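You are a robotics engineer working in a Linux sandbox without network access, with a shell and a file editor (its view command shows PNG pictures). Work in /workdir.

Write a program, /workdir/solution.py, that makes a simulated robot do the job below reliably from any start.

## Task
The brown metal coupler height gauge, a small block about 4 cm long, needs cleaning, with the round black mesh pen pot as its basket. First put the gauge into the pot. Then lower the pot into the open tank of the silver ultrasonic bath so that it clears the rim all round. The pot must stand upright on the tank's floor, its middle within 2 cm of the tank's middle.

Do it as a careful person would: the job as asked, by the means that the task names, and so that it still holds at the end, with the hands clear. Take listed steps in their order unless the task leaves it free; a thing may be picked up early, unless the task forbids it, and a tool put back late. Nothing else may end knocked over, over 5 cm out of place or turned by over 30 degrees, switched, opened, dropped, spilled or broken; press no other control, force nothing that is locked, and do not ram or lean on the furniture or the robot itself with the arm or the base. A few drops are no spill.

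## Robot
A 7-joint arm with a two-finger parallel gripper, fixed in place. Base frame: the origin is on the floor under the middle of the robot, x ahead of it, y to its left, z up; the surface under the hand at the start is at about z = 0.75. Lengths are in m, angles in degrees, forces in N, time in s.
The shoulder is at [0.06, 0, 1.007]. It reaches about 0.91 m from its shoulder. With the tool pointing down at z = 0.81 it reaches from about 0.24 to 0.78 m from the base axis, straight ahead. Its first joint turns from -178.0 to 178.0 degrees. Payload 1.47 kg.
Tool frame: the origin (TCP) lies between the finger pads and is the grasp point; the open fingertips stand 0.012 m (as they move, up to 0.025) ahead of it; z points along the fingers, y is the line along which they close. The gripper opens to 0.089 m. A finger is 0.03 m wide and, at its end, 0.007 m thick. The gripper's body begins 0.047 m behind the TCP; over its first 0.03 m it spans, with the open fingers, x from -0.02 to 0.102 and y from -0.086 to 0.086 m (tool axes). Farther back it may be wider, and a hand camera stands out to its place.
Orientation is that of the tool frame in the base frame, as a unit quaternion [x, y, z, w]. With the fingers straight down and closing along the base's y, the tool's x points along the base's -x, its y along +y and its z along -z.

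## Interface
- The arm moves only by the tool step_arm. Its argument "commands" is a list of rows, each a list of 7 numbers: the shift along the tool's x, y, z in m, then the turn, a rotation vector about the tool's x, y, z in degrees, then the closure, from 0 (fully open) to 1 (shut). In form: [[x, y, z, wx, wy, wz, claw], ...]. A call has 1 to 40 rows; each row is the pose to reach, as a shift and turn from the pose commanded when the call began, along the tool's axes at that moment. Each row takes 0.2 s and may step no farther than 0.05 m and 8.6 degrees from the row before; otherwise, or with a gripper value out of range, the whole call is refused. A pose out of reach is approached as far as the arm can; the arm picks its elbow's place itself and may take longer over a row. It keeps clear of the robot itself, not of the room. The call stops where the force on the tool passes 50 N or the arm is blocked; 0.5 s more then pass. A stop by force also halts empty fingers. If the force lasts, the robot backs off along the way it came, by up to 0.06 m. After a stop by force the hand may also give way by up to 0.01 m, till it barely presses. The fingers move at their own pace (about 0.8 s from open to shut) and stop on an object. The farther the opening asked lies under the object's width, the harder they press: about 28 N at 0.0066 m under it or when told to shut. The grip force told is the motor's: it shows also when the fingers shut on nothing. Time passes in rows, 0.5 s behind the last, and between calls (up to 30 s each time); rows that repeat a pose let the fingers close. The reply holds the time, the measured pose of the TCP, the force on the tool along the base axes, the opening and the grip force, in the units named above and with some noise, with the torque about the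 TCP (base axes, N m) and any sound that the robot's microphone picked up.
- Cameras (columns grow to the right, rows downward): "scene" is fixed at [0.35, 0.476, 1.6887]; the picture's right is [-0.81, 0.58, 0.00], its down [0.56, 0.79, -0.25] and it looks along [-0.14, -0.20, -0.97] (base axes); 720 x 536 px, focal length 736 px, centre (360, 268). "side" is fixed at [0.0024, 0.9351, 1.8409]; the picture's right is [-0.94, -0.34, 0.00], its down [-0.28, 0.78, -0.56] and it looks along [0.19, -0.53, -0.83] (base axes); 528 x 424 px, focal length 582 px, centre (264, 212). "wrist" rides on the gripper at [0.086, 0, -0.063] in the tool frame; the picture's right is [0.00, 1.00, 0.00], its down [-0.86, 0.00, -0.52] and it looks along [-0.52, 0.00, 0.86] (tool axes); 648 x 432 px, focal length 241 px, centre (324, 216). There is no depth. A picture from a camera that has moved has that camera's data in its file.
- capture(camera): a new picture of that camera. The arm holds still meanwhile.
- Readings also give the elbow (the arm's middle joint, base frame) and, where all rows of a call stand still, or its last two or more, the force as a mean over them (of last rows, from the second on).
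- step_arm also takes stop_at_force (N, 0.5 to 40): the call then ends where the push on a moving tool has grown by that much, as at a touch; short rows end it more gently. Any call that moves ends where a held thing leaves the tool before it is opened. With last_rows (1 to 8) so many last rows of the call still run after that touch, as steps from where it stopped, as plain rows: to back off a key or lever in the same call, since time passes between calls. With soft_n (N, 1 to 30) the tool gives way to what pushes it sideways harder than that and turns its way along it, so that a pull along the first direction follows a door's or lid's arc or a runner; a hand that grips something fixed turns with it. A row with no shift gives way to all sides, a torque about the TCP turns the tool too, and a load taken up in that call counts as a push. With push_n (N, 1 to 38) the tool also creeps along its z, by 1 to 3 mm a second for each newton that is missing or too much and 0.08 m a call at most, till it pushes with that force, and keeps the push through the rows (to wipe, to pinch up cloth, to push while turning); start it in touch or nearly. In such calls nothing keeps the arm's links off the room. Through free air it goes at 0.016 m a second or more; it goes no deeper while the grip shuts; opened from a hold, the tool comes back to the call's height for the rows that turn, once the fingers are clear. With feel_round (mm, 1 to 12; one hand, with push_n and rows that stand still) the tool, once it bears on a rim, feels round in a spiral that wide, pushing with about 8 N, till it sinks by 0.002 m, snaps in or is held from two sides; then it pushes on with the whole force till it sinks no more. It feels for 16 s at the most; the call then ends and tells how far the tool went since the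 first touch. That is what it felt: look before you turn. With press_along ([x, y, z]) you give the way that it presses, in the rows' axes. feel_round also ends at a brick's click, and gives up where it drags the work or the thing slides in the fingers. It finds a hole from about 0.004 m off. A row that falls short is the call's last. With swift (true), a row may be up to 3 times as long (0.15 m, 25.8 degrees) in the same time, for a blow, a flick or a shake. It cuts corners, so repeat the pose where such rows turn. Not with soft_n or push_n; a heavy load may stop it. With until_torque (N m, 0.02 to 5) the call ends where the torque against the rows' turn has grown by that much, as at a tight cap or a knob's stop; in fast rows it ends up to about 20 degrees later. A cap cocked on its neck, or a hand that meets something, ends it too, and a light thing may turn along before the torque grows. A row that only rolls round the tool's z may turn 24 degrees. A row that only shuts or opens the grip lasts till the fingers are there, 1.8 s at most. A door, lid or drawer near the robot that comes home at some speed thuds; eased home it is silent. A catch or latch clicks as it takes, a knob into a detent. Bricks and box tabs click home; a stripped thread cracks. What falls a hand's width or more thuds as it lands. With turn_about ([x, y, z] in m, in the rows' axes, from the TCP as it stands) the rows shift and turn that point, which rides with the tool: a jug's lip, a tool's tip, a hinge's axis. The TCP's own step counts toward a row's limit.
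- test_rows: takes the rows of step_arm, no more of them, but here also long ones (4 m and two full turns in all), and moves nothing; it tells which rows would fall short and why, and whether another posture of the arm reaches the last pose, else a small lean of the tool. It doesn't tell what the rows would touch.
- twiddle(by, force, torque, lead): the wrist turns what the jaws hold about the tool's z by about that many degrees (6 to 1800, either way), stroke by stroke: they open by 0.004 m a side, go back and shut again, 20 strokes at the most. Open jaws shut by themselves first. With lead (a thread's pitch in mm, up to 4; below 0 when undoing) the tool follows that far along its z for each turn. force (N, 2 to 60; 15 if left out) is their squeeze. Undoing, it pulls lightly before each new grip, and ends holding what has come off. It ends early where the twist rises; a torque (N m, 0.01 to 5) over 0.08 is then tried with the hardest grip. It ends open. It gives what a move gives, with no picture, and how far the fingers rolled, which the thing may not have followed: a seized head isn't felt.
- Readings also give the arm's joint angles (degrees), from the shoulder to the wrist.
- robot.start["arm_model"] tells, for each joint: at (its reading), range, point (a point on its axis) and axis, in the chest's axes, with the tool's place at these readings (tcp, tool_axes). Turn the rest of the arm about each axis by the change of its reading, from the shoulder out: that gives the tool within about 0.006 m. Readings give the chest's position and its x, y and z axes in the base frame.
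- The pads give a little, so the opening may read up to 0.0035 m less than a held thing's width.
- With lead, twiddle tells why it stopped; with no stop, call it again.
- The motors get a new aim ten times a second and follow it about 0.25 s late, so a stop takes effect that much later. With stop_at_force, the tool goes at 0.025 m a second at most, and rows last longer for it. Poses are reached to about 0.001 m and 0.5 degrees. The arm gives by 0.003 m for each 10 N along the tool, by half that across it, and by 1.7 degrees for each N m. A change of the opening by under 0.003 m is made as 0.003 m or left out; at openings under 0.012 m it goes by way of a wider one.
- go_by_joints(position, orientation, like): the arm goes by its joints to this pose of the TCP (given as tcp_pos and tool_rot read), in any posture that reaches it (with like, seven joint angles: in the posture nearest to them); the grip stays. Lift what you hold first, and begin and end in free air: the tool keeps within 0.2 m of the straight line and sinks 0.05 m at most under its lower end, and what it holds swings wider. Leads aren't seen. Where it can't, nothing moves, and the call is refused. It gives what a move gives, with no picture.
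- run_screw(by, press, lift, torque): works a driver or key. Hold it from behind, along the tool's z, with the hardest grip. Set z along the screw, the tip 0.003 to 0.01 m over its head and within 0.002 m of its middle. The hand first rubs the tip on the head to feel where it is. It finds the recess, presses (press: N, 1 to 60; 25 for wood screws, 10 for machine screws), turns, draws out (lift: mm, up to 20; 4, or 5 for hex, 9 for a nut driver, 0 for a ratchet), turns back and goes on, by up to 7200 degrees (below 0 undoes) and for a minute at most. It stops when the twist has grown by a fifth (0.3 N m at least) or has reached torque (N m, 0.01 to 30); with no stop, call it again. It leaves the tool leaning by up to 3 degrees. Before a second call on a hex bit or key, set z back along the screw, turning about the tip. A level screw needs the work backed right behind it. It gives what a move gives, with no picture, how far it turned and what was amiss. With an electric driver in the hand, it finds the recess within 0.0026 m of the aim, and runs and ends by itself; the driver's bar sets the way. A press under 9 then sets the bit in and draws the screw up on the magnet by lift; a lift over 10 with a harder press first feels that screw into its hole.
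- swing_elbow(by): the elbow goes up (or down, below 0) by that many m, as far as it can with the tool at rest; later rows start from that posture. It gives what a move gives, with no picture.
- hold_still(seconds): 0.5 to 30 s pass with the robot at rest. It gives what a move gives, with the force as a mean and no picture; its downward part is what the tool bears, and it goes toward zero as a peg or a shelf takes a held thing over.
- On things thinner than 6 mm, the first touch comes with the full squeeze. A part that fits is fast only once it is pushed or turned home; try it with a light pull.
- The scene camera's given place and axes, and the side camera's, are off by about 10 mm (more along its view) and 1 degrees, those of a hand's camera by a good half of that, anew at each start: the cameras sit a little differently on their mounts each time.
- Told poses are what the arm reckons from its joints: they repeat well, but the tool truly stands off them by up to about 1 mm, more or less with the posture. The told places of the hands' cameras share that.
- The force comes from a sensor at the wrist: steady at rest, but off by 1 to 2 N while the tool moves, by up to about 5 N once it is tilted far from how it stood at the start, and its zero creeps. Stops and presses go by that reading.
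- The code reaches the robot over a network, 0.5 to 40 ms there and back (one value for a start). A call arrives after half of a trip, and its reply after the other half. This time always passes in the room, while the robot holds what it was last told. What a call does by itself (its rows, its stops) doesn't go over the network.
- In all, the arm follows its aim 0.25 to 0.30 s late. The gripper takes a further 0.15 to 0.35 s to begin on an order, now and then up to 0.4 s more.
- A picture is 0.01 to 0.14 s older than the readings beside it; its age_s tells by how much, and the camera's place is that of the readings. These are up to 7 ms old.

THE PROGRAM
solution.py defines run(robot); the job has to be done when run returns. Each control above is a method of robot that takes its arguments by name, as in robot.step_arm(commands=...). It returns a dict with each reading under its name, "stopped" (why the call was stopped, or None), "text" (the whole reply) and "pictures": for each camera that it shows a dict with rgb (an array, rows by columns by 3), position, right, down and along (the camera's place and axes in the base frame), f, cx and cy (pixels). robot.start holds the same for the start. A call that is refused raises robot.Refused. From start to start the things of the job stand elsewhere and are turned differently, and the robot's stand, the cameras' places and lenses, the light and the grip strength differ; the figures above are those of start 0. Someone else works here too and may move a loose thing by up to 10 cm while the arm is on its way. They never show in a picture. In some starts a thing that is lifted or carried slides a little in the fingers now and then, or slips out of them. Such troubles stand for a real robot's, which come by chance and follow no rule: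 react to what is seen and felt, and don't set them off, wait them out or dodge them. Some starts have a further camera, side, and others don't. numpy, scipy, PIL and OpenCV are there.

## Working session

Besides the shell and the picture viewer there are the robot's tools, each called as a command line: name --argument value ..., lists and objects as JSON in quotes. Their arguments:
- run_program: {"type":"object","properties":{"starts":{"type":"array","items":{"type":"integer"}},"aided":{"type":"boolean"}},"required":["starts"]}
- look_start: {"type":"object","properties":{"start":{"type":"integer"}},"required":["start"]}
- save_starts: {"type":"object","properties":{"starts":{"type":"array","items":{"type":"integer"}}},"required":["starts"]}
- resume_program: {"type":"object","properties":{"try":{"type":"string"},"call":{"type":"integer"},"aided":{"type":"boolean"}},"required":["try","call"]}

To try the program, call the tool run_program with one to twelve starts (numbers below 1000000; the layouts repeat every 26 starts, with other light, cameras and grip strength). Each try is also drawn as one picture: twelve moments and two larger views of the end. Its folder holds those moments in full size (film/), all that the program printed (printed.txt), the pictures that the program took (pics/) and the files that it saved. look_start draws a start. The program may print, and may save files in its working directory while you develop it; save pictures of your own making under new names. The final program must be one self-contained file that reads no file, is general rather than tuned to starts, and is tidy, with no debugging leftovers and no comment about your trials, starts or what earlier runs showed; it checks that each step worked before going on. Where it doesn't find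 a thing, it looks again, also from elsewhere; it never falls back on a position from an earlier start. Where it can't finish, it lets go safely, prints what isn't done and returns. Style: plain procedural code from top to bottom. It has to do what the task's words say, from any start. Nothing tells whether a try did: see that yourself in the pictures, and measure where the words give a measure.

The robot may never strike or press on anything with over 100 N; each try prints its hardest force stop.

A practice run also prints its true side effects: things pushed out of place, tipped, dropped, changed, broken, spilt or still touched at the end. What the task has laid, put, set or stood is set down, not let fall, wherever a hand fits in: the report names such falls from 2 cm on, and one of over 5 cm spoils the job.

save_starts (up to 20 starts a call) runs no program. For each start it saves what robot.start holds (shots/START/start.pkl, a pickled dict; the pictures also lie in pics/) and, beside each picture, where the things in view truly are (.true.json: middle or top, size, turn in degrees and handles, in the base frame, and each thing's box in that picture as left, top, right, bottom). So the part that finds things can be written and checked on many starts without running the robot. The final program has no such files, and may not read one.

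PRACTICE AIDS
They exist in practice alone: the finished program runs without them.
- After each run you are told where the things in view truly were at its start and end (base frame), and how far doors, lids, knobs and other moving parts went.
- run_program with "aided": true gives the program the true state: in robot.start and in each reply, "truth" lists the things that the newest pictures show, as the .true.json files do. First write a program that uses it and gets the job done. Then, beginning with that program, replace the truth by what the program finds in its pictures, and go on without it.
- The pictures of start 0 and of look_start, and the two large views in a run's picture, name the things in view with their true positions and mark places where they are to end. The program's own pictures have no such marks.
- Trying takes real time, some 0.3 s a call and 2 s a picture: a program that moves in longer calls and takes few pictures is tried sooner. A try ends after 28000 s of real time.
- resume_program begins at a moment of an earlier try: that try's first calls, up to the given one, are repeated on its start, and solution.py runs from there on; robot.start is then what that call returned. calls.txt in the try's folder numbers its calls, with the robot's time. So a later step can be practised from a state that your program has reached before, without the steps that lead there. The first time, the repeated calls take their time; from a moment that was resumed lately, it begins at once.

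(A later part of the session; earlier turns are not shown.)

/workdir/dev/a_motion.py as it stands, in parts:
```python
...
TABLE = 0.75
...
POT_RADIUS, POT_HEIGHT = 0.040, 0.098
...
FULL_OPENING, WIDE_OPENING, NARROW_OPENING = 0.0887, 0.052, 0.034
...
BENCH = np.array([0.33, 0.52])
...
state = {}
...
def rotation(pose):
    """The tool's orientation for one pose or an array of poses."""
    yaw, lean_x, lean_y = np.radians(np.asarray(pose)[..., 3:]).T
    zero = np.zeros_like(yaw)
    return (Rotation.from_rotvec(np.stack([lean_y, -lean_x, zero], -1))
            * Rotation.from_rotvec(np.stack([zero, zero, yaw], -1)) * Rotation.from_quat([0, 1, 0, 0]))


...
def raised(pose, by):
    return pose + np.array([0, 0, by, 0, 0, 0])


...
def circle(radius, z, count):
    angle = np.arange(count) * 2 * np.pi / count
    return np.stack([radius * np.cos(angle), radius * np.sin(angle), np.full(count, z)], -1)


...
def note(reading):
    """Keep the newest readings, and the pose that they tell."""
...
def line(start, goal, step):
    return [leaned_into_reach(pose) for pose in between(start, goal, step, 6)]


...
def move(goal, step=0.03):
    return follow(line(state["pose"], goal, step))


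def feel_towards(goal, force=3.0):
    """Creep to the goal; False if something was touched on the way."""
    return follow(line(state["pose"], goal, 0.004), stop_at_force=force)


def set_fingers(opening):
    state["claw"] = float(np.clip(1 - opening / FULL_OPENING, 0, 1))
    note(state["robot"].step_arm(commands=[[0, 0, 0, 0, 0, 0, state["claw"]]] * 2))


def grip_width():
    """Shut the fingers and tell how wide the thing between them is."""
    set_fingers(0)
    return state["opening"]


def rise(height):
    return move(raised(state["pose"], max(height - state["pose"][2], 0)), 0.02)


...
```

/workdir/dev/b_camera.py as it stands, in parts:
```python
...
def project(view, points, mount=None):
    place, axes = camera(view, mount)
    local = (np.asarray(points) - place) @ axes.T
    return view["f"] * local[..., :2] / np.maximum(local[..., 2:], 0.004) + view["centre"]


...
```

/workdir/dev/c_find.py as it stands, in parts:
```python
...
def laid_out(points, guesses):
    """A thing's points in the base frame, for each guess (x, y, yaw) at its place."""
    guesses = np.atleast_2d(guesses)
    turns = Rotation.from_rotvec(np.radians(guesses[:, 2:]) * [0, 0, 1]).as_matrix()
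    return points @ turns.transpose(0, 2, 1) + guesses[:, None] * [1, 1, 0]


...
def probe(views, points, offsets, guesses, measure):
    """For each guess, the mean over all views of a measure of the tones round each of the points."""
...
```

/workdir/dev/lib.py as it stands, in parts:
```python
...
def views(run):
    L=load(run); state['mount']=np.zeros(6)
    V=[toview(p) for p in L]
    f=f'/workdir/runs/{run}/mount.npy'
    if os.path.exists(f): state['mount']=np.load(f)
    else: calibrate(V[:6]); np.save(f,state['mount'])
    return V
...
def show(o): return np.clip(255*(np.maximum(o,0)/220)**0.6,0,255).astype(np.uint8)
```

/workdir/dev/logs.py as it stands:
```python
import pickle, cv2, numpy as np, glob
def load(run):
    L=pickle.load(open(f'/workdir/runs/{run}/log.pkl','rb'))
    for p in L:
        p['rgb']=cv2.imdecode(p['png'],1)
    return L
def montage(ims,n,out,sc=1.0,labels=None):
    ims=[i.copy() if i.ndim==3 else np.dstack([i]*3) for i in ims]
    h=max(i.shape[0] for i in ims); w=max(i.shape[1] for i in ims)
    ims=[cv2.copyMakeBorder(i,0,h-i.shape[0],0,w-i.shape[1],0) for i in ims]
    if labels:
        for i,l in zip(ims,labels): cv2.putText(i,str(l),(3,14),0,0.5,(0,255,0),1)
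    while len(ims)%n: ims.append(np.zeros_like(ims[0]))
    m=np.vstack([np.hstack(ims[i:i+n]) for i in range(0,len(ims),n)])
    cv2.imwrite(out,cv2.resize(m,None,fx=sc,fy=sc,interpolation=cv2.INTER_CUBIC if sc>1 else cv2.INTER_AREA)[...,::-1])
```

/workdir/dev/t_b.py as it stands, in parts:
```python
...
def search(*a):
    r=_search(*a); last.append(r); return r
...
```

```bash
cd /workdir; grep -v "find_b\|find_pot\|look_into\|travel\|pot_holds\|locate" runs/013_start26/trace.txt | cut -c1-170 | head -120
```

```text
  find_gauge [0.24, 0.528, 62.5] | t19 [0.27, 0.44, 1.1, -169.673, -0.342, -0.031] 0.034 
      truth g [0.241, 0.53, 0.756] 62.0 0 p [0.22, 0.393, 0.799] 0
  narrow_grip ([0.24, 0.53, 0.782, -117.5, -5.541, -10.644],0.014) | t32 [0.155, 0.375, 0.944, -164.933, 14.665, 3.91] 0.034 
      truth g [0.241, 0.53, 0.756] 62.0 0 p [0.22, 0.393, 0.799] 0
    gauge_is_still_there True | t37 [0.24, 0.53, 0.892, -117.638, -5.314, -10.729] 0.034 
    lower_to True | t42 [0.24, 0.529, 0.827, -117.638, -5.786, -10.612] 0.034 
      truth g [0.241, 0.53, 0.756] 62.0 0 p [0.22, 0.393, 0.799] 0
    gauge_is_still_there True | t42 [0.24, 0.529, 0.827, -117.638, -5.786, -10.612] 0.034 
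    lower_to True | t45 [0.24, 0.53, 0.782, -117.124, -5.639, -10.575] 0.034 
    grip_width 0.011 | t46 [0.24, 0.53, 0.782, -117.124, -5.639, -10.575] 0.0105 
  take_gauge True | t46 [0.24, 0.53, 0.782, -117.124, -5.639, -10.575] 0.0105 
    release_pose ([0.22, 0.393, 0.824, -110.0, 0.0, 0.0],0.020) | t46 [0.24, 0.53, 0.782, -117.124, -5.639, -10.575] 0.0105 
   STOP stopped in row 8: the held thing left the tool; the commanded pose is now the measured one [0.24, 0.53, 0.917, -117.124, -5.639, -10.575] [-0.2, -0.2, -0.5]
    grip_width 0.000 | t50 [0.24, 0.53, 0.917, -117.124, -5.639, -10.575] 0.0 
  release_in_pot True | t50 [0.24, 0.53, 0.917, -117.124, -5.639, -10.575] 0.0 
put_gauge_in_pot None | t50 [0.24, 0.53, 0.917, -117.124, -5.639, -10.575] 0.0 
      truth g [0.247, 0.581, 0.756] 41.0 180 p [0.22, 0.393, 0.799] 0
  find_gauge [0.244, 0.581, 43.0] | t76 [0.269, 0.44, 1.1, -169.445, 0.0, 0.0] 0.034 
  narrow_grip ([0.244, 0.581, 0.779, -137.0, 0.0, 0.0],0.028) | t76 [0.269, 0.44, 1.1, -169.445, 0.0, 0.0] 0.034 
      truth g [0.247, 0.581, 0.756] 41.0 180 p [0.22, 0.393, 0.799] 0
    gauge_is_still_there True | t89 [0.244, 0.581, 0.89, -137.185, -0.362, -0.019] 0.034 
    lower_to True | t93 [0.244, 0.58, 0.824, -137.185, 0.042, -0.107] 0.034 
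      truth g [0.26, 0.516, 0.756] 38.0 180 p [0.22, 0.393, 0.799] 0
    gauge_is_still_there False | t93 [0.244, 0.58, 0.824, -137.185, 0.042, -0.107] 0.034 
  take_gauge False | t93 [0.244, 0.58, 0.824, -137.185, 0.042, -0.107] 0.034 
put_gauge_in_pot None | t93 [0.244, 0.58, 0.824, -137.185, 0.042, -0.107] 0.034 
      truth g [0.263, 0.499, 0.756] 37.0 180 p [0.22, 0.393, 0.799] 0
  find_gauge [0.26, 0.499, 37.0] | t122 [0.27, 0.44, 1.1, -169.445, -0.104, -0.125] 0.034 
  narrow_grip ([0.256, 0.499, 0.784, -159.0, 18.596, 1.783],0.005) | t122 [0.27, 0.44, 1.1, -169.445, -0.104, -0.125] 0.034 
  fetching_grip ([0.258, 0.501, 0.778, -47.0, 13.64, -14.627],0.012) | t122 [0.27, 0.44, 1.1, -169.445, -0.104, -0.125] 0.034 
      truth g [0.263, 0.499, 0.756] 37.0 180 p [0.22, 0.393, 0.799] 0
    gauge_is_still_there False | t139 [0.258, 0.5, 0.888, -47.452, 13.388, -15.073] 0.0521 
  take_gauge False | t139 [0.258, 0.5, 0.888, -47.452, 13.388, -15.073] 0.0521 
put_gauge_in_pot None | t139 [0.258, 0.5, 0.888, -47.452, 13.388, -15.073] 0.0521 
      truth g [0.263, 0.499, 0.756] 37.0 180 p [0.22, 0.393, 0.799] 0
  find_gauge [0.26, 0.499, 38.5] | t168 [0.27, 0.44, 1.1, -169.559, 0.415, 0.498] 0.034 
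  narrow_grip ([0.256, 0.499, 0.784, -157.5, 18.543, 2.269],0.004) | t168 [0.27, 0.44, 1.1, -169.559, 0.415, 0.498] 0.034 
  fetching_grip ([0.258, 0.501, 0.778, -45.5, 14.018, -14.265],0.013) | t168 [0.27, 0.44, 1.1, -169.559, 0.415, 0.498] 0.034 
      truth g [0.263, 0.499, 0.756] 37.0 180 p [0.22, 0.393, 0.799] 0
    gauge_is_still_there False | t186 [0.257, 0.501, 0.889, -45.481, 13.987, -13.975] 0.0521 
  take_gauge False | t186 [0.257, 0.501, 0.889, -45.481, 13.987, -13.975] 0.0521 
put_gauge_in_pot None | t186 [0.257, 0.501, 0.889, -45.481, 13.987, -13.975] 0.0521 
      truth g [0.263, 0.499, 0.756] 37.0 180 p [0.22, 0.393, 0.799] 0
  find_gauge [0.26, 0.499, 38.5] | t212 [0.27, 0.441, 1.1, -169.788, 0.228, 0.02] 0.034 
  narrow_grip ([0.256, 0.5, 0.784, -157.5, 18.543, 2.269],0.005) | t212 [0.27, 0.441, 1.1, -169.788, 0.228, 0.02] 0.034 
  fetching_grip ([0.258, 0.501, 0.778, -45.5, 14.018, -14.265],0.013) | t212 [0.27, 0.441, 1.1, -169.788, 0.228, 0.02] 0.034 
      truth g [0.263, 0.499, 0.756] 37.0 180 p [0.22, 0.393, 0.799] 0
    gauge_is_still_there False | t230 [0.259, 0.501, 0.888, -45.267, 14.189, -14.151] 0.0521 
  take_gauge False | t230 [0.259, 0.501, 0.888, -45.267, 14.189, -14.151] 0.0521 
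put_gauge_in_pot None | t230 [0.259, 0.501, 0.888, -45.267, 14.189, -14.151] 0.0521 
      truth g [0.263, 0.499, 0.756] 37.0 180 p [0.22, 0.393, 0.799] 0
  find_gauge [0.261, 0.499, 40.0] | t257 [0.27, 0.439, 1.1, -169.217, 0.103, 0.125] 0.034 
  narrow_grip ([0.257, 0.5, 0.784, -156.0, 18.478, 2.754],0.004) | t257 [0.27, 0.439, 1.1, -169.217, 0.103, 0.125] 0.034 
  fetching_grip ([0.259, 0.501, 0.778, -44.0, 14.387, -13.893],0.012) | t257 [0.27, 0.439, 1.1, -169.217, 0.103, 0.125] 0.034 
      truth g [0.263, 0.499, 0.756] 37.0 180 p [0.22, 0.393, 0.799] 0
    gauge_is_still_there False | t274 [0.259, 0.5, 0.888, -44.425, 14.232, -14.524] 0.0521 
  take_gauge False | t274 [0.259, 0.5, 0.888, -44.425, 14.232, -14.524] 0.0521 
put_gauge_in_pot None | t274 [0.259, 0.5, 0.888, -44.425, 14.232, -14.524] 0.0521 
      truth g [0.263, 0.499, 0.756] 37.0 180 p [0.22, 0.393, 0.799] 0
  find_gauge [0.26, 0.499, 38.5] | t301 [0.27, 0.439, 1.099, -169.331, 0.353, -0.082] 0.034 
  narrow_grip ([0.256, 0.5, 0.784, -157.5, 18.543, 2.269],0.005) | t301 [0.27, 0.439, 1.099, -169.331, 0.353, -0.082] 0.034 
  fetching_grip ([0.258, 0.501, 0.778, -45.5, 14.018, -14.265],0.013) | t301 [0.27, 0.439, 1.099, -169.331, 0.353, -0.082] 0.034 
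      truth g [0.263, 0.499, 0.756] 37.0 180 p [0.22, 0.393, 0.799] 0
    gauge_is_still_there True | t318 [0.258, 0.5, 0.888, -45.267, 14.353, -14.342] 0.0521 
    lower_to True | t322 [0.257, 0.501, 0.824, -45.267, 13.844, -14.382] 0.0521 
      truth g [0.263, 0.499, 0.756] 37.0 180 p [0.22, 0.393, 0.799] 0
    gauge_is_still_there True | t322 [0.257, 0.501, 0.824, -45.267, 13.844, -14.382] 0.0521 
    lower_to True | t325 [0.258, 0.501, 0.778, -45.741, 13.808, -14.071] 0.0521 
    grip_width 0.038 | t327 [0.258, 0.501, 0.778, -45.741, 13.808, -14.071] 0.0376 
  take_gauge True | t327 [0.258, 0.501, 0.778, -45.741, 13.808, -14.071] 0.0376 
  free_spot [0.256, 0.594, 0.778, -45.5, 14.018, -14.265] | t327 [0.258, 0.501, 0.778, -45.741, 13.808, -14.071] 0.0376 
   STOP stopped in row 10: the force on the tool changed by as much as was asked; the commanded pose now lie [0.256, 0.594, 0.778, -45.786, 13.797, -14.703] [-0.3, -0.3, 
  set_down True | t336 [0.256, 0.593, 0.839, -45.741, 13.821, -14.325] 0.0525 
put_gauge_in_pot None | t336 [0.256, 0.593, 0.839, -45.741, 13.821, -14.325] 0.0525 
      truth g [0.259, 0.591, 0.756] 37.0 180 p [0.22, 0.393, 0.799] 0
  find_gauge [0.256, 0.591, 41.5] | t363 [0.27, 0.44, 1.1, -169.331, -0.135, 0.217] 0.0344 
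  narrow_grip ([0.256, 0.591, 0.779, -138.5, 0.0, 0.0],0.028) | t363 [0.27, 0.44, 1.1, -169.331, -0.135, 0.217] 0.0344 
      truth g [0.259, 0.591, 0.756] 37.0 180 p [0.22, 0.393, 0.799] 0
    gauge_is_still_there True | t375 [0.257, 0.59, 0.889, -138.526, 0.336, -0.24] 0.0344 
    lower_to True | t380 [0.256, 0.591, 0.824, -138.419, -0.107, -0.041] 0.0344 
      truth g [0.259, 0.591, 0.756] 37.0 180 p [0.22, 0.393, 0.799] 0
    gauge_is_still_there True | t380 [0.256, 0.591, 0.824, -138.419, -0.107, -0.041] 0.0344 
    lower_to True | t383 [0.256, 0.591, 0.78, -138.526, -0.015, 0.362] 0.0344 
    grip_width 0.022 | t384 [0.256, 0.591, 0.78, -138.526, -0.015, 0.362] 0.0225 
  take_gauge True | t384 [0.256, 0.591, 0.78, -138.526, -0.015, 0.362] 0.0225 
    release_pose ([0.219, 0.394, 0.83, -110.0, 0.0, 0.0],0.021) | t384 [0.256, 0.591, 0.78, -138.526, -0.015, 0.362] 0.0225 
      truth g [0.22, 0.396, 0.876] 70.0 180 p [0.22, 0.393, 0.799] 0
    pot_is_still_there True | t391 [0.219, 0.393, 0.899, -110.204, 0.028, 0.16] 0.0225 
    lower_to True | t396 [0.218, 0.394, 0.83, -109.697, 0.028, 0.16] 0.0225 
  release_in_pot True | t399 [0.218, 0.394, 0.91, -109.697, 0.028, 0.16] 0.0292 
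put_gauge_in_pot None | t399 [0.218, 0.394, 0.91, -109.697, 0.028, 0.16] 0.0292 
      truth g [0.219, 0.397, 0.76] 70.0 180 p [0.22, 0.393, 0.799] 0
    pot_grip ([0.22, 0.393, 0.835, -23.75, 0.0, 0.0],0.024) | t401 [0.2, 0.331, 0.944, -105.081, 3.965, 14.475] 0.0292 
      truth g [0.219, 0.397, 0.76] 70.0 180 p [0.22, 0.393, 0.799] 0
    pot_is_still_there True | t408 [0.22, 0.392, 0.896, -23.766, -0.024, -0.112] 0.0888 
    lower_to True | t412 [0.219, 0.394, 0.835, -23.901, -0.024, -0.112] 0.0888 
    grip_width 0.079 | t414 [0.219, 0.394, 0.835, -23.766, -0.136, -0.089] 0.0788 
  take_pot ([0.219, 0.393, 0.835, -23.75, 0.0, 0.0],[..]) | t414 [0.219, 0.394, 0.835, -23.766, -0.136, -0.089] 0.0788 
      truth g [0.391, 0.363, 0.975] 98.0 180 p [0.396, 0.359, 1.014] 0
   STOP stopped in row 10: the force on the tool changed by as much as was asked; the commanded pose now lie [0.393, 0.36, 0.896, 7.11, 0.107, 0.121] [-0.4, -0.4, 1.1]
  set_down True | t429 [0.393, 0.358, 0.955, 7.11, 0.229, 0.014] 0.0888 
lower_pot_into_tank None | t429 [0.393, 0.358, 0.955, 7.11, 0.229, 0.014] 0.0888 
      truth g [0.391, 0.362, 0.82] 96.0 180 p [0.395, 0.359, 0.859] 0
```

```bash
cd /workdir; tail -14 runs/013_start32/calls.txt; tail -22 runs/013_start32/trace.txt | cut -c1-220; cat > dev/t_v.py <<'E'
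import sys; sys.path.insert(0,'/workdir/dev')
from logs import *
L=load('013_start26')
k=[i for i,p in enumerate(L) if p['tag']=='take_gauge']; print(k)
A=load('013_start33'); B=load('013_start34')
montage([L[k[4]]['rgb'],L[k[9]]['rgb'],A[-24]['rgb'],A[-20]['rgb'],B[-24]['rgb'],B[-20]['rgb']],2,'/workdir/m.png')
E
python dev/t_v.py
```

```text
77 156.0 s capture
78 158.0 s step_arm
79 161.2 s step_arm
80 161.2 s capture
81 165.2 s step_arm
82 167.3 s step_arm
83 172.9 s step_arm
84 173.9 s step_arm
85 173.9 s capture
86 175.2 s step_arm
87 176.6 s step_arm
88 178.8 s step_arm
89 180.2 s step_arm
90 181.2 s step_arm
  find_bottle [0.514, 0.656] | t144 [0.27, 0.44, 1.099, -170.016, 0.0, 0.0] 0.0338 
  find_gauge None | t144 [0.27, 0.44, 1.099, -170.016, 0.0, 0.0] 0.0338 
locate True | t144 [0.27, 0.44, 1.099, -170.016, 0.0, 0.0] 0.0338 
  travel True | t156 [0.256, 0.375, 0.945, -164.933, 14.455, 3.766] 0.0338 
      truth g [0.316, 0.388, 0.76] 115.0 0 p [0.318, 0.391, 0.799] 0
  find_pot [0.319, 0.391, 0.75] | t156 [0.256, 0.375, 0.945, -164.933, 14.455, 3.766] 0.0338 
look_into_pot {..} | t156 [0.256, 0.375, 0.945, -164.933, 14.455, 3.766] 0.0338 
pot_holds_gauge True | t156 [0.256, 0.375, 0.945, -164.933, 14.455, 3.766] 0.0338 
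    pot_grip ([0.319, 0.391, 0.835, -142.75, 0.0, 0.0],0.017) | t156 [0.256, 0.375, 0.945, -164.933, 14.455, 3.766] 0.0338 
    travel True | t161 [0.319, 0.391, 0.895, -142.442, 0.289, 0.219] 0.0889 
      truth g [0.316, 0.388, 0.76] 115.0 0 p [0.318, 0.391, 0.799] 0
      find_pot [0.316, 0.392, 0.75] | t161 [0.319, 0.391, 0.895, -142.442, 0.289, 0.219] 0.0889 
    pot_is_still_there True | t161 [0.319, 0.391, 0.895, -142.442, 0.289, 0.219] 0.0889 
    lower_to True | t165 [0.318, 0.391, 0.835, -143.021, -0.399, 0.108] 0.0889 
    grip_width 0.078 | t167 [0.318, 0.391, 0.836, -143.021, -0.399, 0.108] 0.0779 
  take_pot ([0.318, 0.391, 0.835, -142.75, 0.0, 0.0],[..]) | t167 [0.318, 0.391, 0.836, -143.021, -0.399, 0.108] 0.0779 
  travel True | t174 [0.422, 0.423, 1.051, -71.861, -0.573, -0.009] 0.0779 
      truth g [0.423, 0.42, 0.976] -174.0 0 p [0.421, 0.423, 1.015] 0
  find_bath [0.52, 0.454, -2.25] | t174 [0.422, 0.423, 1.051, -71.861, -0.573, -0.009] 0.0779 
    travel True | t175 [0.424, 0.423, 1.051, -70.876, -0.573, -0.014] 0.0779 
   STOP stopped in row 9: the force on the tool changed by as much as was asked; the commanded pose now lies [0.431, 0.424, 1.015, -66.999, -0.225, 0.698] [-0.7, -0.6, 0.2]
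   THUD
[7, 8, 16, 17, 25, 33, 41, 49, 57, 58, 66, 67]
```

View /workdir/m.png

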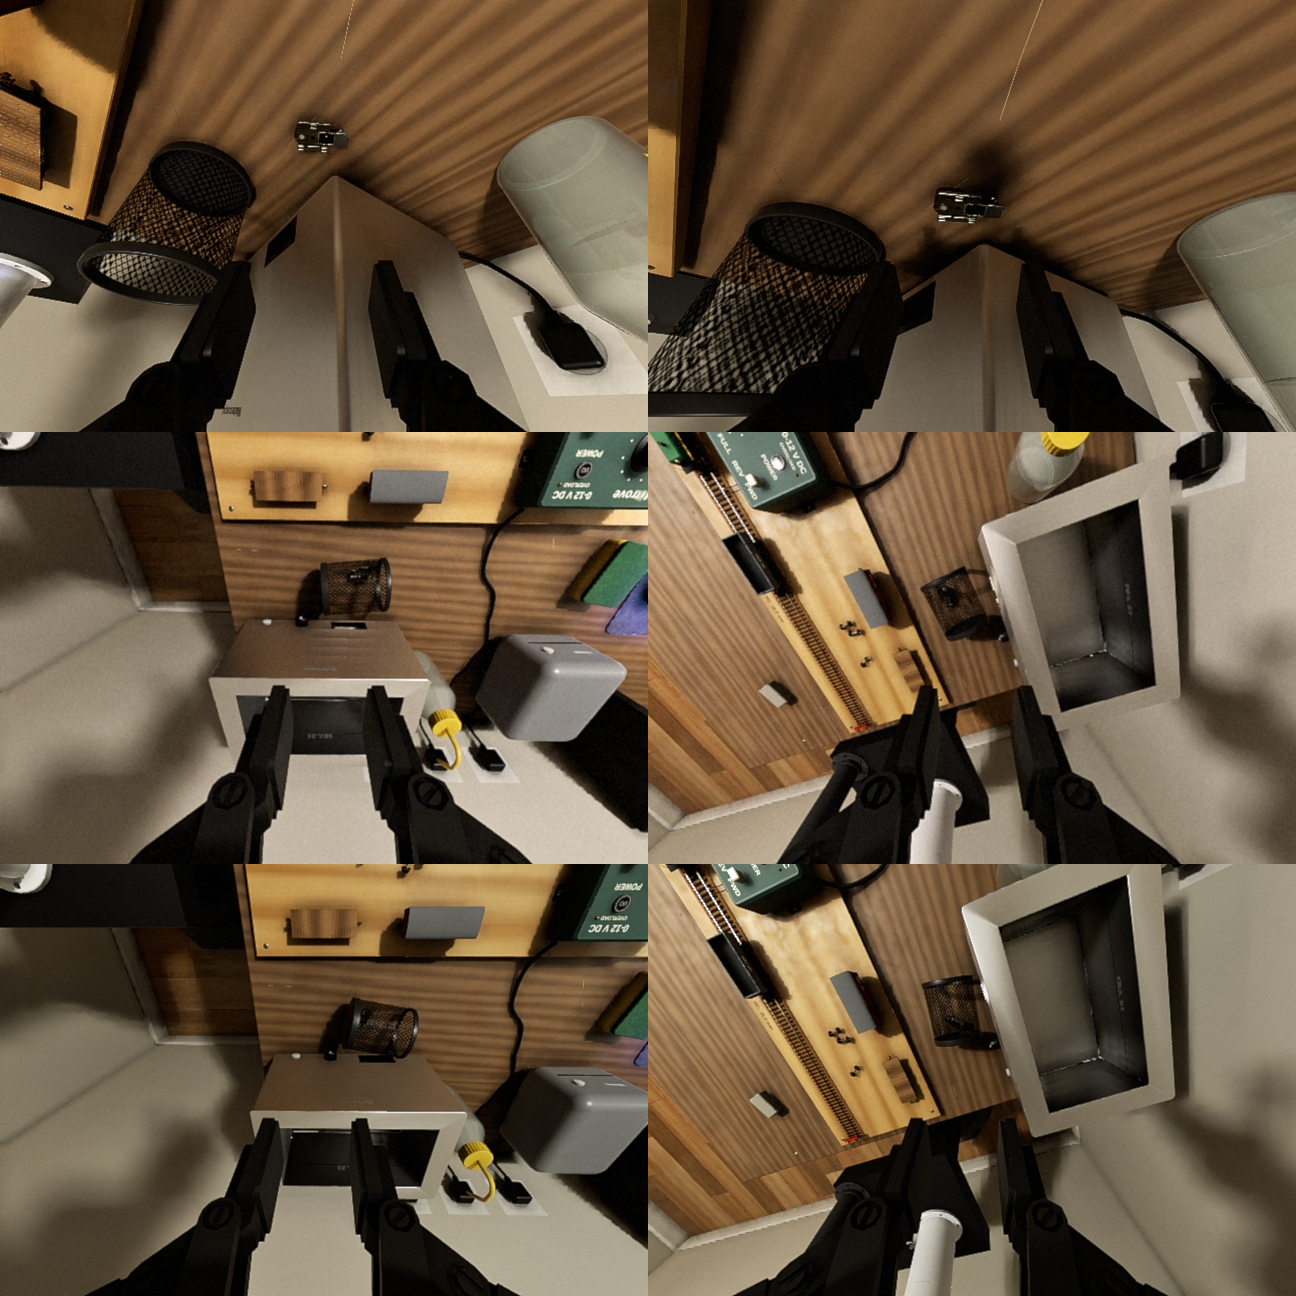

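```bash
cd /workdir; cat dev/a_motion.py > solution.py; cat >> solution.py <<'E'
def run(robot):
    state.update(robot=robot,claw=1.0)
    print(robot.start['text'][:900]); note(robot.start); print(state['pose'])
    goal=np.array([0.52,0.455,1.05,-2.5,0,0])
    part=np.array(line(state['pose'],goal,0.018)); print(part.round(3))
    back = rotation(state["pose"]).inv()
    rows = np.column_stack([back.apply(part[:, :3] - state["pose"][:3]),np.degrees((back * rotation(part)).as_rotvec()), np.full(len(part), state["claw"])])
    print(robot.test_rows(commands=rows.tolist()))
    r=robot.step_arm(commands=rows.tolist()); print(r['text']); print({k:v for k,v in r.items() if k not in('text','truth')})
E
```

```text
(no output)
```

resume_program --try "013_start32" --call 83

```text
start 32: the program ran to its end; ended at 174 s after 2 calls; force stops 0; side effects: pen pot is still touched; picture: runs/014_start32/film.png
truly, at the start (base frame, m): brown height gauge middle [0.302, 0.494, 0.756], turned 138.0 degrees; pen pot middle [0.32, 0.383, 0.799], turned 124.0 degrees; bath top [0.522, 0.453, 0.81], turned -92.0 degrees; wheelset middle [0.134, 0.465, 0.768], turned -59.0 degrees; wheelset middle [0.144, 0.524, 0.768], turned -102.0 degrees; wheelset middle [0.136, 0.542, 0.768], turned -86.0 degrees; track rubber middle [-0.08, 0.46, 0.76], turned -75.0 degrees; goods van middle [0.21, 0.57, 0.787], turned -90.0 degrees; flat wagon middle [0.21, 0.42, 0.772], turned -90.0 degrees; open wagon middle [0.06, 0.68, 0.785], turned -90.0 degrees
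truly, at the end (base frame, m): brown height gauge middle [0.423, 0.421, 0.976], turned -174.0 degrees; pen pot middle [0.421, 0.424, 1.014], turned -175.0 degrees; bath top [0.522, 0.453, 0.81], turned -92.0 degrees; ultrasonic bath middle [0.522, 0.453, 0.84], turned -92.0 degrees; ultrasonic bath timer knob middle [0.424, 0.424, 0.782], turned to 0.0 degrees (shut 0.0, open 270.0); wash bottle middle [0.529, 0.655, 0.855], turned 180.0 degrees; flat wagon middle [0.21, 0.42, 0.772], turned -90.0 degrees; ultrasonic bath plug middle [0.677, 0.59, 0.86], turned -90.0 degrees; goods van middle [0.21, 0.57, 0.787], turned -90.0 degrees; ultrasonic bath cord middle [0.653, 0.581, 0.774]; wheelset middle [0.134, 0.465, 0.768], turned -59.0 degrees; wheelset middle [0.144, 0.524, 0.768], turned -102.0 degrees; throttle plug middle [0.677, 0.7, 0.86], turned -90.0 degrees; wheelset middle [0.136, 0.542, 0.768], turned -86.0 degrees; throttle cord middle [0.475, 0.741, 0.761]
truly, parts that move: ultrasonic bath timer knob turns from 0 (shut) to 270 (open) degrees: 0 at the start, 0 to 0 on the way, 0 at the end; ultrasonic bath power button slides from 0 (shut) to 2 (open) mm: -0 at the start, -0 to -0 on the way, -0 at the end; throttle power key slides from 0 (shut) to 2 (open) mm: -0 at the start, -0 to -0 on the way, -0 at the end; direction slider slides from 0 (shut) to 18 (open) mm: 18 at the start, 18 to 18 on the way, 18 at the end; speed knob turns from 0 (shut) to 270 (open) degrees: 0 at the start, 0 to 0 on the way, 0 at the end
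.7000e-02]
 [ 4.3500e-01  4.2900e-01  1.0500e+00 -6.1128e+01  2.4800e-01  2.5000e-02]
 [ 4.4300e-01  4.3200e-01  1.0500e+00 -5.5265e+01  2.2300e-01  2.2000e-02]
 [ 4.5200e-01  4.3500e-01  1.0500e+00 -4.9402e+01  1.9900e-01  2.0000e-02]
 [ 4.6000e-01  4.3700e-01  1.0500e+00 -4.3539e+01  1.7400e-01  1.7000e-02]
 [ 4.6900e-01  4.4000e-01  1.0500e+00 -3.7677e+01  1.4900e-01  1.5000e-02]
 [ 4.7700e-01  4.4200e-01  1.0500e+00 -3.1814e+01  1.2400e-01  1.2000e-02]
 [ 4.8600e-01  4.4500e-01  1.0500e+00 -2.5951e+01  9.9000e-02  1.0000e-02]
 [ 4.9400e-01  4.4700e-01  1.0500e+00 -2.0088e+01  7.4000e-02  7.0000e-03]
 [ 5.0300e-01  4.5000e-01  1.0500e+00 -1.4226e+01  5.0000e-02  5.0000e-03]
 [ 5.1100e-01  4.5200e-01  1.0500e+00 -8.3630e+00  2.5000e-02  2.0000e-03]
 [ 5.2000e-01  4.5500e-01  1.0500e+00 -2.5000e+00  3.5500e-01  3.5200e-01]]
{'stopped': None, 'text': 'would fall short: row 2, 3, 4, 5, 6, 7, 8, 9, 10, 11, 12, 13 (row 2: joint 1 at its end (1 is at the shoulder); short by 0.007 m and 5.0 degrees; another posture of the arm reaches the last pose)', 'would fall short': 'row 2, 3, 4, 5, 6, 7, 8, 9, 10, 11, 12, 13 (row 2: joint 1 at its end (1 is at the shoulder); short by 0.007 m and 5.0 degrees; another posture of the arm reaches the last pose)', 'pictures': {}}
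time_s: 173.9
tcp_pos: [0.4209, 0.424, 1.0505]
tool_rot: [0.586, 0.811, 0.001, 0.0]
ft_force: [-0.7, -0.3, -1.5]
ft_torque: [0.03, -0.11, 0.0]
gripper_width: 0.0779
grasp_force: 27.6
joint angles: [175.3, -44.3, -93.2, 80.4, -44.5, 94.5, -31.9]
elbow: [0.2699, 0.035, 1.2139]
out of reach, approached as far as the arm can: row 2 (row 2: joint 1 at its end (1 is at the shoulder); short by 0.007 m and 5.0 degrees)
joints allow a turn about the tool's z of: [200.0, -140.0]
chest position: [-0.0, 0.0, 1.007]
chest axes: [[1.0, 0.0, 0.0], [0.0, 1.0, 0.0], [0.0, 0.0, 1.0]]
{'stopped': None, 'time_s': 173.9, 'tcp_pos': [0.4209, 0.424, 1.0505], 'tool_rot': [0.586, 0.811, 0.001, 0.0], 'ft_force': [-0.7, -0.3, -1.5], 'ft_torque': [0.03, -0.11, 0.0], 'gripper_width': 0.0779, 'grasp_force': 27.6, 'joint angles': [175.3, -44.3, -93.2, 80.4, -44.5, 94.5, -31.9], 'elbow': [0.2699, 0.035, 1.2139], 'out of reach, approached as far as the arm can': 'row 2 (row 2: joint 1 at its end (1 is at the shoulder); short by 0.007 m and 5.0 degrees)', "joints allow a turn about the tool's z of": [200.0, -140.0], 'chest position': [-0.0, 0.0, 1.007], 'chest axes': [[1.0, 0.0, 0.0], [0.0, 1.0, 0.0], [0.0, 0.0, 1.0]], 'pictures': {}}
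```

```bash
cd /workdir; sed -n 34,48p runs/013_start33/calls.txt; cat dev/a_motion.py > solution.py; cat >> solution.py <<'E'
def run(robot):
    state.update(robot=robot,claw=0.0)
    note(robot.start); print(state['pose'].round(3))
    g=state['pose'].copy(); g[:2]=0.291,0.345; g[2]=0.80
    print(feel_towards(g), state['pose'].round(4))
    robot.capture(camera='wrist'); robot.capture(camera='scene')
    rise(state['pose'][2]+0.004)
    print(grip_width(), state['pose'].round(4))
    r=robot.capture(camera='wrist'); print([ (t['name'],t.get('centre'),t.get('tilt')) for t in r['truth'] if 'pot' in t['name']])
    print(rise(1.03),state['pose'].round(4),state['opening'],state['stopped'])
    r=robot.capture(camera='wrist'); print([ (t['name'],t.get('centre'),t.get('tilt')) for t in r['truth'] if 'pot' in t['name']])
E
```

```text
34 78.6 s step_arm
35 78.6 s capture
36 82.6 s step_arm
37 84.5 s step_arm
38 86.8 s step_arm
39 88.3 s step_arm
40 89.6 s step_arm
41 91.2 s step_arm
42 92.5 s step_arm
43 92.5 s capture
44 94.9 s step_arm
45 94.9 s capture
46 97.2 s step_arm
47 97.2 s capture
48 101.0 s step_arm
```

resume_program --try "013_start33" --call 35 --aided true

```text
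start 33: the program ran to its end; ended at 90 s after 8 calls; force stops 0; side effects: pen pot tipped; gauge on the floor; pen pot was dropped, not set down; picture: runs/015_start33/film.png
truly, at the start (base frame, m): brown height gauge middle [0.258, 0.547, 0.756], turned -61.0 degrees; pen pot middle [0.291, 0.345, 0.799], turned 153.0 degrees; bath top [0.447, 0.415, 0.81], turned -90.0 degrees; wheelset middle [0.084, 0.415, 0.768], turned -59.0 degrees; flat wagon middle [0.16, 0.37, 0.772], turned -90.0 degrees; wheelset middle [0.094, 0.474, 0.768], turned -102.0 degrees; wheelset middle [0.086, 0.492, 0.768], turned -86.0 degrees; goods van middle [0.16, 0.52, 0.787], turned -90.0 degrees; track rubber middle [-0.13, 0.41, 0.76], turned -75.0 degrees; open wagon middle [0.01, 0.63, 0.785], turned -90.0 degrees
truly, at the end (base frame, m): brown height gauge middle [0.568, 0.162, 0.01], turned -172.0 degrees; pen pot middle [0.222, -0.226, 0.089], turned -157.0 degrees; bath top [0.447, 0.415, 0.81], turned -90.0 degrees; ultrasonic bath timer knob middle [0.351, 0.381, 0.782], turned to 0.0 degrees (shut 0.0, open 270.0); ultrasonic bath power button middle [0.357, 0.321, 0.776], slid to -0.0 (shut 0.0, open 0.002); ultrasonic bath middle [0.447, 0.415, 0.84], turned -90.0 degrees; flat wagon middle [0.16, 0.37, 0.772], turned -90.0 degrees; goods van middle [0.16, 0.52, 0.787], turned -90.0 degrees; wheelset middle [0.084, 0.415, 0.768], turned -59.0 degrees; wheelset middle [0.094, 0.474, 0.768], turned -102.0 degrees; wheelset middle [0.086, 0.492, 0.768], turned -86.0 degrees; wash bottle middle [0.479, 0.605, 0.855], turned 180.0 degrees; ultrasonic bath cord middle [0.589, 0.534, 0.774]; throttle cord middle [0.424, 0.691, 0.761];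 throttle power key middle [0.141, 0.72, 0.81], slid to -0.0 (shut 0.0, open 0.002); direction slider middle [0.101, 0.71, 0.815], slid to 0.018 (shut 0.0, open 0.018)
truly, parts that move: ultrasonic bath timer knob turns from 0 (shut) to 270 (open) degrees: 0 at the start, 0 to 0 on the way, 0 at the end; throttle power key slides from 0 (shut) to 2 (open) mm: -0 at the start, -0 to -0 on the way, -0 at the end; direction slider slides from 0 (shut) to 18 (open) mm: 18 at the start, 18 to 18 on the way, 18 at the end; label printer power button slides from 0 (shut) to 2 (open) mm: -0 at the start, -0 to -0 on the way, -0 at the end; speed knob turns from 0 (shut) to 270 (open) degrees: 0 at the start, 0 to 0 on the way, 0 at the end; ultrasonic bath power button slides from 0 (shut) to 2 (open) mm: -0 at the start, -0 to -0 on the way, -0 at the end
[ 0.291  0.344  0.895  0.344 -0.115  0.114]
False [ 0.2912  0.3452  0.8045  0.3438 -0.1149  0.1142]
0.08 [ 0.2913  0.3456  0.8092  0.3438 -0.1149  0.1142]
[('pen pot', [0.292, 0.345, 0.799], 0)]
False [ 2.910e-01  3.456e-01  9.898e-01  3.438e-01 -3.000e-04  1.146e-01] 0.0236 stopped in row 10: the held thing left the tool; the commanded pose is now the measured one
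[('pen pot', [0.222, -0.226, 0.089], 87)]
```

```bash
cd /workdir; cat dev/a_motion.py > solution.py; cat >> solution.py <<'E'
def run(robot):
    state.update(robot=robot,claw=0.0)
    def pr():
        r=robot.capture(camera='wrist'); print([ (t['name'],t.get('centre'),t.get('tilt')) for t in r['truth'] if 'pot' in t['name']], r.get('grasp_force'),r.get('gripper_width'))
    note(robot.start)
    g=state['pose'].copy(); g[2]=0.835
    feel_towards(g)
    w=grip_width(); pr()
    for k in (0.003,):
        set_fingers(w-k); r=robot.hold_still(seconds=0.5); print(w,k,r['grasp_force'],r['gripper_width'])
    print(rise(1.05),state['pose'].round(4),state['opening'],state['stopped'])
    robot.hold_still(seconds=1.5)
    pr()
E
```

```text
(no output)
```

resume_program --try "013_start33" --call 35 --aided true

```text
start 33: the program ran to its end; ended at 90 s after 8 calls; force stops 0; side effects: none; picture: runs/016_start33/film.png
truly, at the start (base frame, m): brown height gauge middle [0.258, 0.547, 0.756], turned -61.0 degrees; pen pot middle [0.291, 0.345, 0.799], turned 153.0 degrees; bath top [0.447, 0.415, 0.81], turned -90.0 degrees; wheelset middle [0.084, 0.415, 0.768], turned -59.0 degrees; flat wagon middle [0.16, 0.37, 0.772], turned -90.0 degrees; wheelset middle [0.094, 0.474, 0.768], turned -102.0 degrees; wheelset middle [0.086, 0.492, 0.768], turned -86.0 degrees; goods van middle [0.16, 0.52, 0.787], turned -90.0 degrees; track rubber middle [-0.13, 0.41, 0.76], turned -75.0 degrees; open wagon middle [0.01, 0.63, 0.785], turned -90.0 degrees
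truly, at the end (base frame, m): brown height gauge middle [0.292, 0.344, 0.76], turned -175.0 degrees; pen pot middle [0.294, 0.345, 0.799], turned 157.0 degrees; bath top [0.447, 0.415, 0.81], turned -90.0 degrees; ultrasonic bath timer knob middle [0.351, 0.381, 0.782], turned to 0.0 degrees (shut 0.0, open 270.0); ultrasonic bath power button middle [0.357, 0.321, 0.776], slid to -0.0 (shut 0.0, open 0.002); ultrasonic bath middle [0.447, 0.415, 0.84], turned -90.0 degrees; flat wagon middle [0.16, 0.37, 0.772], turned -90.0 degrees; goods van middle [0.16, 0.52, 0.787], turned -90.0 degrees; wheelset middle [0.084, 0.415, 0.768], turned -59.0 degrees; wheelset middle [0.094, 0.474, 0.768], turned -102.0 degrees; wheelset middle [0.086, 0.492, 0.768], turned -86.0 degrees; wash bottle middle [0.479, 0.605, 0.855], turned 180.0 degrees; ultrasonic bath cord middle [0.589, 0.534, 0.774]; throttle cord middle [0.424, 0.691, 0.761]; throttle power key middle [0.141, 0.72, 0.81], slid to -0.0 (shut 0.0, open 0.002); open wagon middle [0.01, 0.63, 0.785], turned -90.0 degrees
truly, parts that move: ultrasonic bath timer knob turns from 0 (shut) to 270 (open) degrees: 0 at the start, 0 to 0 on the way, 0 at the end; ultrasonic bath power button slides from 0 (shut) to 2 (open) mm: -0 at the start, -0 to -0 on the way, -0 at the end; throttle power key slides from 0 (shut) to 2 (open) mm: -0 at the start, -0 to -0 on the way, -0 at the end
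[('pen pot', [0.291, 0.345, 0.799], 0)] None None
0.08 0.003 6.9 0.08
False [ 0.2898  0.3442  0.9256  0.3438 -0.1149  0.1142] 0.0771 stopped in row 5: the held thing left the tool; the commanded pose is now the measured one
[('pen pot', [0.294, 0.345, 0.799], 0)] None None
```

```bash
cd /workdir; cat dev/a_motion.py > solution.py; cat >> solution.py <<'E'
def run(robot):
    state.update(robot=robot,claw=0.0)
    def pr():
        r=robot.capture(camera='wrist'); print([ (t['name'],t.get('centre'),t.get('tilt')) for t in r['truth'] if 'pot' in t['name']])
    note(robot.start)
    g=state['pose'].copy(); g[2]=0.835
    feel_towards(g)
    state['claw']=1-0.076/FULL_OPENING
    r=robot.step_arm(commands=[[0]*6+[state['claw']]]*2); note(r); print(r['time_s'],r['grasp_force'],r['gripper_width'])
    print(move(raised(g,0.215),0.018),state['pose'].round(4),state['opening'],state['stopped'])
    robot.hold_still(seconds=1.5)
    pr()
E
```

```text
(no output)
```

resume_program --try "013_start33" --call 35 --aided true

```text
start 33: the program ran to its end; ended at 89 s after 5 calls; force stops 0; side effects: pen pot is still touched; picture: runs/017_start33/film.png
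truly, at the start (base frame, m): brown height gauge middle [0.258, 0.547, 0.756], turned -61.0 degrees; pen pot middle [0.291, 0.345, 0.799], turned 153.0 degrees; bath top [0.447, 0.415, 0.81], turned -90.0 degrees; wheelset middle [0.084, 0.415, 0.768], turned -59.0 degrees; flat wagon middle [0.16, 0.37, 0.772], turned -90.0 degrees; wheelset middle [0.094, 0.474, 0.768], turned -102.0 degrees; wheelset middle [0.086, 0.492, 0.768], turned -86.0 degrees; goods van middle [0.16, 0.52, 0.787], turned -90.0 degrees; track rubber middle [-0.13, 0.41, 0.76], turned -75.0 degrees; open wagon middle [0.01, 0.63, 0.785], turned -90.0 degrees
truly, at the end (base frame, m): brown height gauge middle [0.288, 0.344, 0.973], turned -176.0 degrees; pen pot middle [0.29, 0.344, 1.012], turned 157.0 degrees; bath top [0.447, 0.415, 0.81], turned -90.0 degrees; ultrasonic bath middle [0.447, 0.415, 0.84], turned -90.0 degrees; flat wagon middle [0.16, 0.37, 0.772], turned -90.0 degrees; goods van middle [0.16, 0.52, 0.787], turned -90.0 degrees; wheelset middle [0.084, 0.415, 0.768], turned -59.0 degrees; wheelset middle [0.094, 0.474, 0.768], turned -102.0 degrees; wheelset middle [0.086, 0.492, 0.768], turned -86.0 degrees; wash bottle middle [0.479, 0.605, 0.855], turned 180.0 degrees
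truly, parts that move: ultrasonic bath timer knob turns from 0 (shut) to 270 (open) degrees: 0 at the start, 0 to 0 on the way, 0 at the end; ultrasonic bath power button slides from 0 (shut) to 2 (open) mm: -0 at the start, -0 to -0 on the way, -0 at the end; throttle power key slides from 0 (shut) to 2 (open) mm: -0 at the start, -0 to -0 on the way, -0 at the end
83.7 10.3 0.08
True [ 2.9000e-01  3.4390e-01  1.0504e+00  3.4380e-01 -1.1460e-01 -3.0000e-04] 0.0792 None
[('pen pot', [0.29, 0.344, 1.012], 0)]
```

```bash
cd /workdir; cat > dev/t_f.py <<'E'
exec(open('/workdir/dev/lib.py').read())
def on_its_side(points):
    return np.asarray(points)[..., ::-1] * [1, 1, -1] + [-POT_HEIGHT / 2, 0, TABLE + POT_RADIUS]
def find_fallen_pot(views, near, within):
    def score(gap, count):
        rings = on_its_side(np.vstack([circle(POT_RADIUS - 0.0015, z, count) for z in (0.003, POT_HEIGHT - 0.003)]))
        across = [gap * (rings - [0, 0, TABLE + POT_RADIUS]) * [0, 1, 1] / POT_RADIUS, np.array([gap, 0, 0])]
        def dark_line(on, a, b, c, d):
            return np.tanh((np.maximum(a + b, c + d) / 2 - on)[..., 0] / 0.35)
        bottom = on_its_side(circle(0.022, 0.002, count // 2))
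        def f(guesses):
            A=probe(views, rings, [0, across[0], -across[0], across[1], -across[1]], guesses, dark_line)
            B=probe(views, bottom, [0, np.array([POT_HEIGHT, 0, 0])], guesses, lambda a,b: np.tanh((b-a)[...,0]/0.35))
            f.parts=A,B
            return A+0.3*B
        return f
    count = int(within / 0.007)
    pot, f0 = search(score(0.009, 8), [*near[:2], 0], (0.007, 0.007, 15), (count, count, 12))
    s=score(0.005, 30)
    pot, fit = search(s, pot, (0.0015, 0.0015, 2.5), (6, 6, 5))
    s(pot[None])
    return pot,f0,fit,s.parts
if __name__=='__main__':
  ims=[]
  for run,k in (('013_start33',-24),('013_start33',-12),('013_start34',-24),('013_start34',-18),('013_start34',0),('012_start15',-24)):
    V=views(run); S=V[k:k+6]; t=time.time()
    r=find_fallen_pot(S,BENCH,0.25); print(run,k,r,time.time()-t,S[-1]['truth'].get('pen pot',{}).get('centre'),flush=True)
    for v in (S[0],S[3]):
        im=show(v['rgb']).copy()
        for z,c in((0,(255,0,0)),(POT_HEIGHT,(0,255,0))):
            for p in project(v,laid_out(on_its_side(circle(.04,z,14)),r[0])[0]): cv2.circle(im,tuple(np.round(p).astype(int).tolist()),1,c,-1)
        c=np.round(project(v,[*r[0][:2],.79])).astype(int); im=cv2.copyMakeBorder(im,300,300,300,300,0)[c[1]+230:c[1]+370,c[0]+230:c[0]+370]
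        ims.append(im)
  montage(ims,6,'/workdir/m.png',1.6)
E
python dev/t_f.py
```

```text
013_start33 -24 (array([ 0.288,  0.464, 95.   ]), np.float32(0.6985346), np.float32(0.74873966), (array([0.5097], dtype=float32), array([0.7969], dtype=float32))) 3.4424855709075928 [0.29, 0.465, 0.789]
013_start33 -12 (array([   0.2475,    0.4165, -180.    ]), np.float32(0.7170029), np.float32(0.59248936), (array([0.3076], dtype=float32), array([0.9497], dtype=float32))) 3.44755482673645 [0.29, 0.465, 0.789]
013_start34 -24 (array([ 0.3025,  0.5045, 80.    ]), np.float32(0.72116834), np.float32(0.7683039), (array([0.505], dtype=float32), array([0.8776], dtype=float32))) 3.3179519176483154 [0.302, 0.506, 0.789]
013_start34 -18 (array([   0.0975,    0.6895, -102.5   ]), np.float32(0.6866687), np.float32(0.54291236), (array([0.2583], dtype=float32), array([0.9486], dtype=float32))) 3.4103641510009766 [0.302, 0.506, 0.789]
013_start34 0 (array([0.253 , 0.5435, 0.    ]), np.float32(0.692425), np.float32(0.56961936), (array([0.2828], dtype=float32), array([0.9562], dtype=float32))) 3.2979133129119873 [0.288, 0.405, 0.799]
012_start15 -24 (array([  0.153,   0.762, 160.   ]), np.float32(0.72906965), np.float32(0.5051618), (array([0.227], dtype=float32), array([0.9271], dtype=float32))) 3.426119327545166 None
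```

View /workdir/m.png

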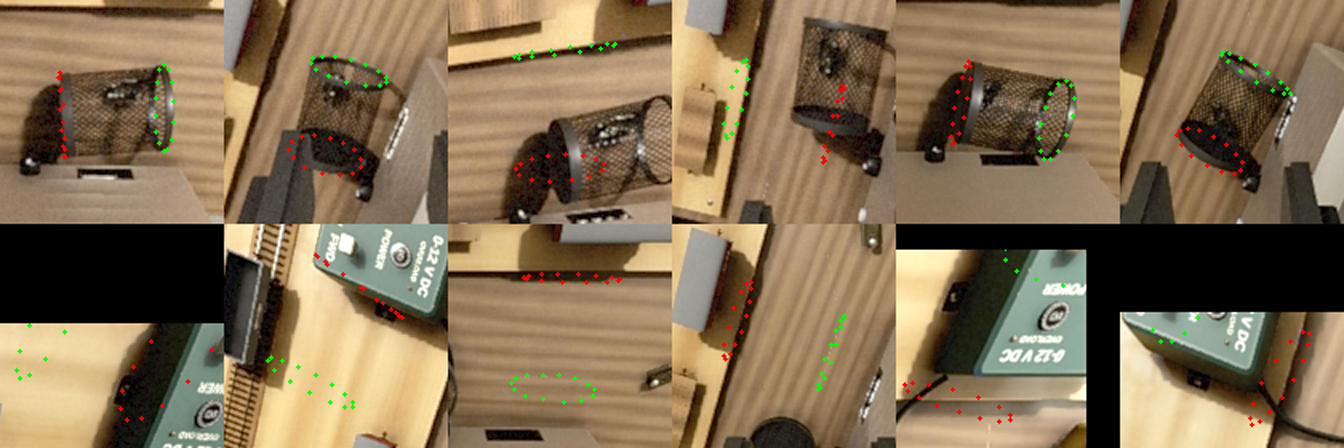

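```bash
cd /workdir; cat > dev/t_f.py <<'E'
exec(open('/workdir/dev/lib.py').read())
def on_its_side(points):
    return np.asarray(points)[..., ::-1] * [1, 1, -1] + [-POT_HEIGHT / 2, 0, TABLE + POT_RADIUS]
def find_fallen_pot(views, near, within):
    def dark_ring(z, gap, count, guesses):
        ring = on_its_side(circle(POT_RADIUS - 0.0015, z, count))
        out, along = on_its_side(circle(POT_RADIUS - 0.0015 + gap, z, count)) - ring, np.array([gap, 0, 0])
        return probe(views, ring, [0, out, -out, along, -along], guesses,
                     lambda on, a, b, c, d: np.tanh((np.maximum(a + b, c + d) / 2 - on)[..., 0] / 0.35))

    def score(gap, count):
        return lambda guesses: np.minimum(*[dark_ring(z, gap, count, guesses) for z in (0.003, POT_HEIGHT - 0.003)])

    count = int(within / 0.005)
    pot, f0 = search(score(0.008, 10), [*near[:2], 0], (0.005, 0.005, 12), (count, count, 7))
    pot, fit = search(score(0.005, 30), pot, (0.0015, 0.0015, 2.5), (5, 5, 4))
    B=probe(views, on_its_side(circle(0.022, 0, 16)), [0, np.array([POT_HEIGHT, 0, 0])], pot, lambda a,b: np.tanh((b-a)[...,0]/0.35))
    return pot+[0,0,180*(B[0]<0)],f0,fit,B
if __name__=='__main__':
  ims=[]
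  for run,k in (('013_start33',-24),('013_start33',-18),('013_start33',-12),('013_start33',-6),('013_start34',-24),('013_start34',-18),('013_start34',-12),('013_start34',0),('012_start15',-24)):
    V=views(run); S=V[k:][:6]; t=time.time()
    r=find_fallen_pot(S,BENCH,0.25); print(run,k,r,time.time()-t,S[-1]['truth'].get('pen pot',{}).get('centre'),flush=True)
    for v in (S[0],S[3]):
        im=show(v['rgb']).copy()
        for z,c in((0,(255,0,0)),(POT_HEIGHT,(0,255,0))):
            for p in project(v,laid_out(on_its_side(circle(.04,z,14)),r[0])[0]): cv2.circle(im,tuple(np.round(p).astype(int).tolist()),1,c,-1)
        c=np.round(project(v,[*r[0][:2],.79])).astype(int); im=cv2.copyMakeBorder(im,300,300,300,300,0)[c[1]+230:c[1]+370,c[0]+230:c[0]+370]
        ims.append(im)
  montage(ims,6,'/workdir/m.png',1.3)
E
python dev/t_f.py
```

```text
013_start33 -24 (array([0.305 , 0.4775, 0.    ]), np.float32(0.4658083), np.float32(0.32957172), array([0.5666], dtype=float32)) 4.552368640899658 [0.29, 0.465, 0.789]
013_start33 -18 (array([ 0.288,  0.465, 93.5  ]), np.float32(0.5257559), np.float32(0.38955018), array([-0.7793], dtype=float32)) 4.582926511764526 [0.29, 0.465, 0.789]
013_start33 -12 (array([ 0.3065,  0.479 , -5.    ]), np.float32(0.48697838), np.float32(0.3454182), array([0.6238], dtype=float32)) 4.625092267990112 [0.29, 0.465, 0.789]
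013_start33 -6 (array([  0.1435,   0.7365, 161.    ]), np.float32(0.38149977), np.float32(0.28610176), array([-0.7829], dtype=float32)) 4.508666276931763 [0.29, 0.465, 0.789]
013_start34 -24 (array([  0.2365,   0.5455, -24.    ]), np.float32(0.38769257), np.float32(0.31643412), array([0.5575], dtype=float32)) 4.538297414779663 [0.302, 0.506, 0.789]
013_start34 -18 (array([ 0.1565,  0.773 , 29.    ]), np.float32(0.3656298), np.float32(0.26458308), array([0.077], dtype=float32)) 4.59812331199646 [0.302, 0.506, 0.789]
013_start34 -12 (array([  0.1265,   0.776 , 187.    ]), np.float32(0.40562117), np.float32(0.25551188), array([-0.3301], dtype=float32)) 4.637571573257446 [0.302, 0.506, 0.789]
013_start34 0 (array([ 0.155 ,  0.7715, 26.5   ]), np.float32(0.3847583), np.float32(0.28262526), array([0.3306], dtype=float32)) 4.493199348449707 [0.288, 0.405, 0.799]
012_start15 -24 (array([  0.1285,   0.7745, 187.5   ]), np.float32(0.37143347), np.float32(0.28945488), array([-0.6514], dtype=float32)) 4.580822229385376 None
```

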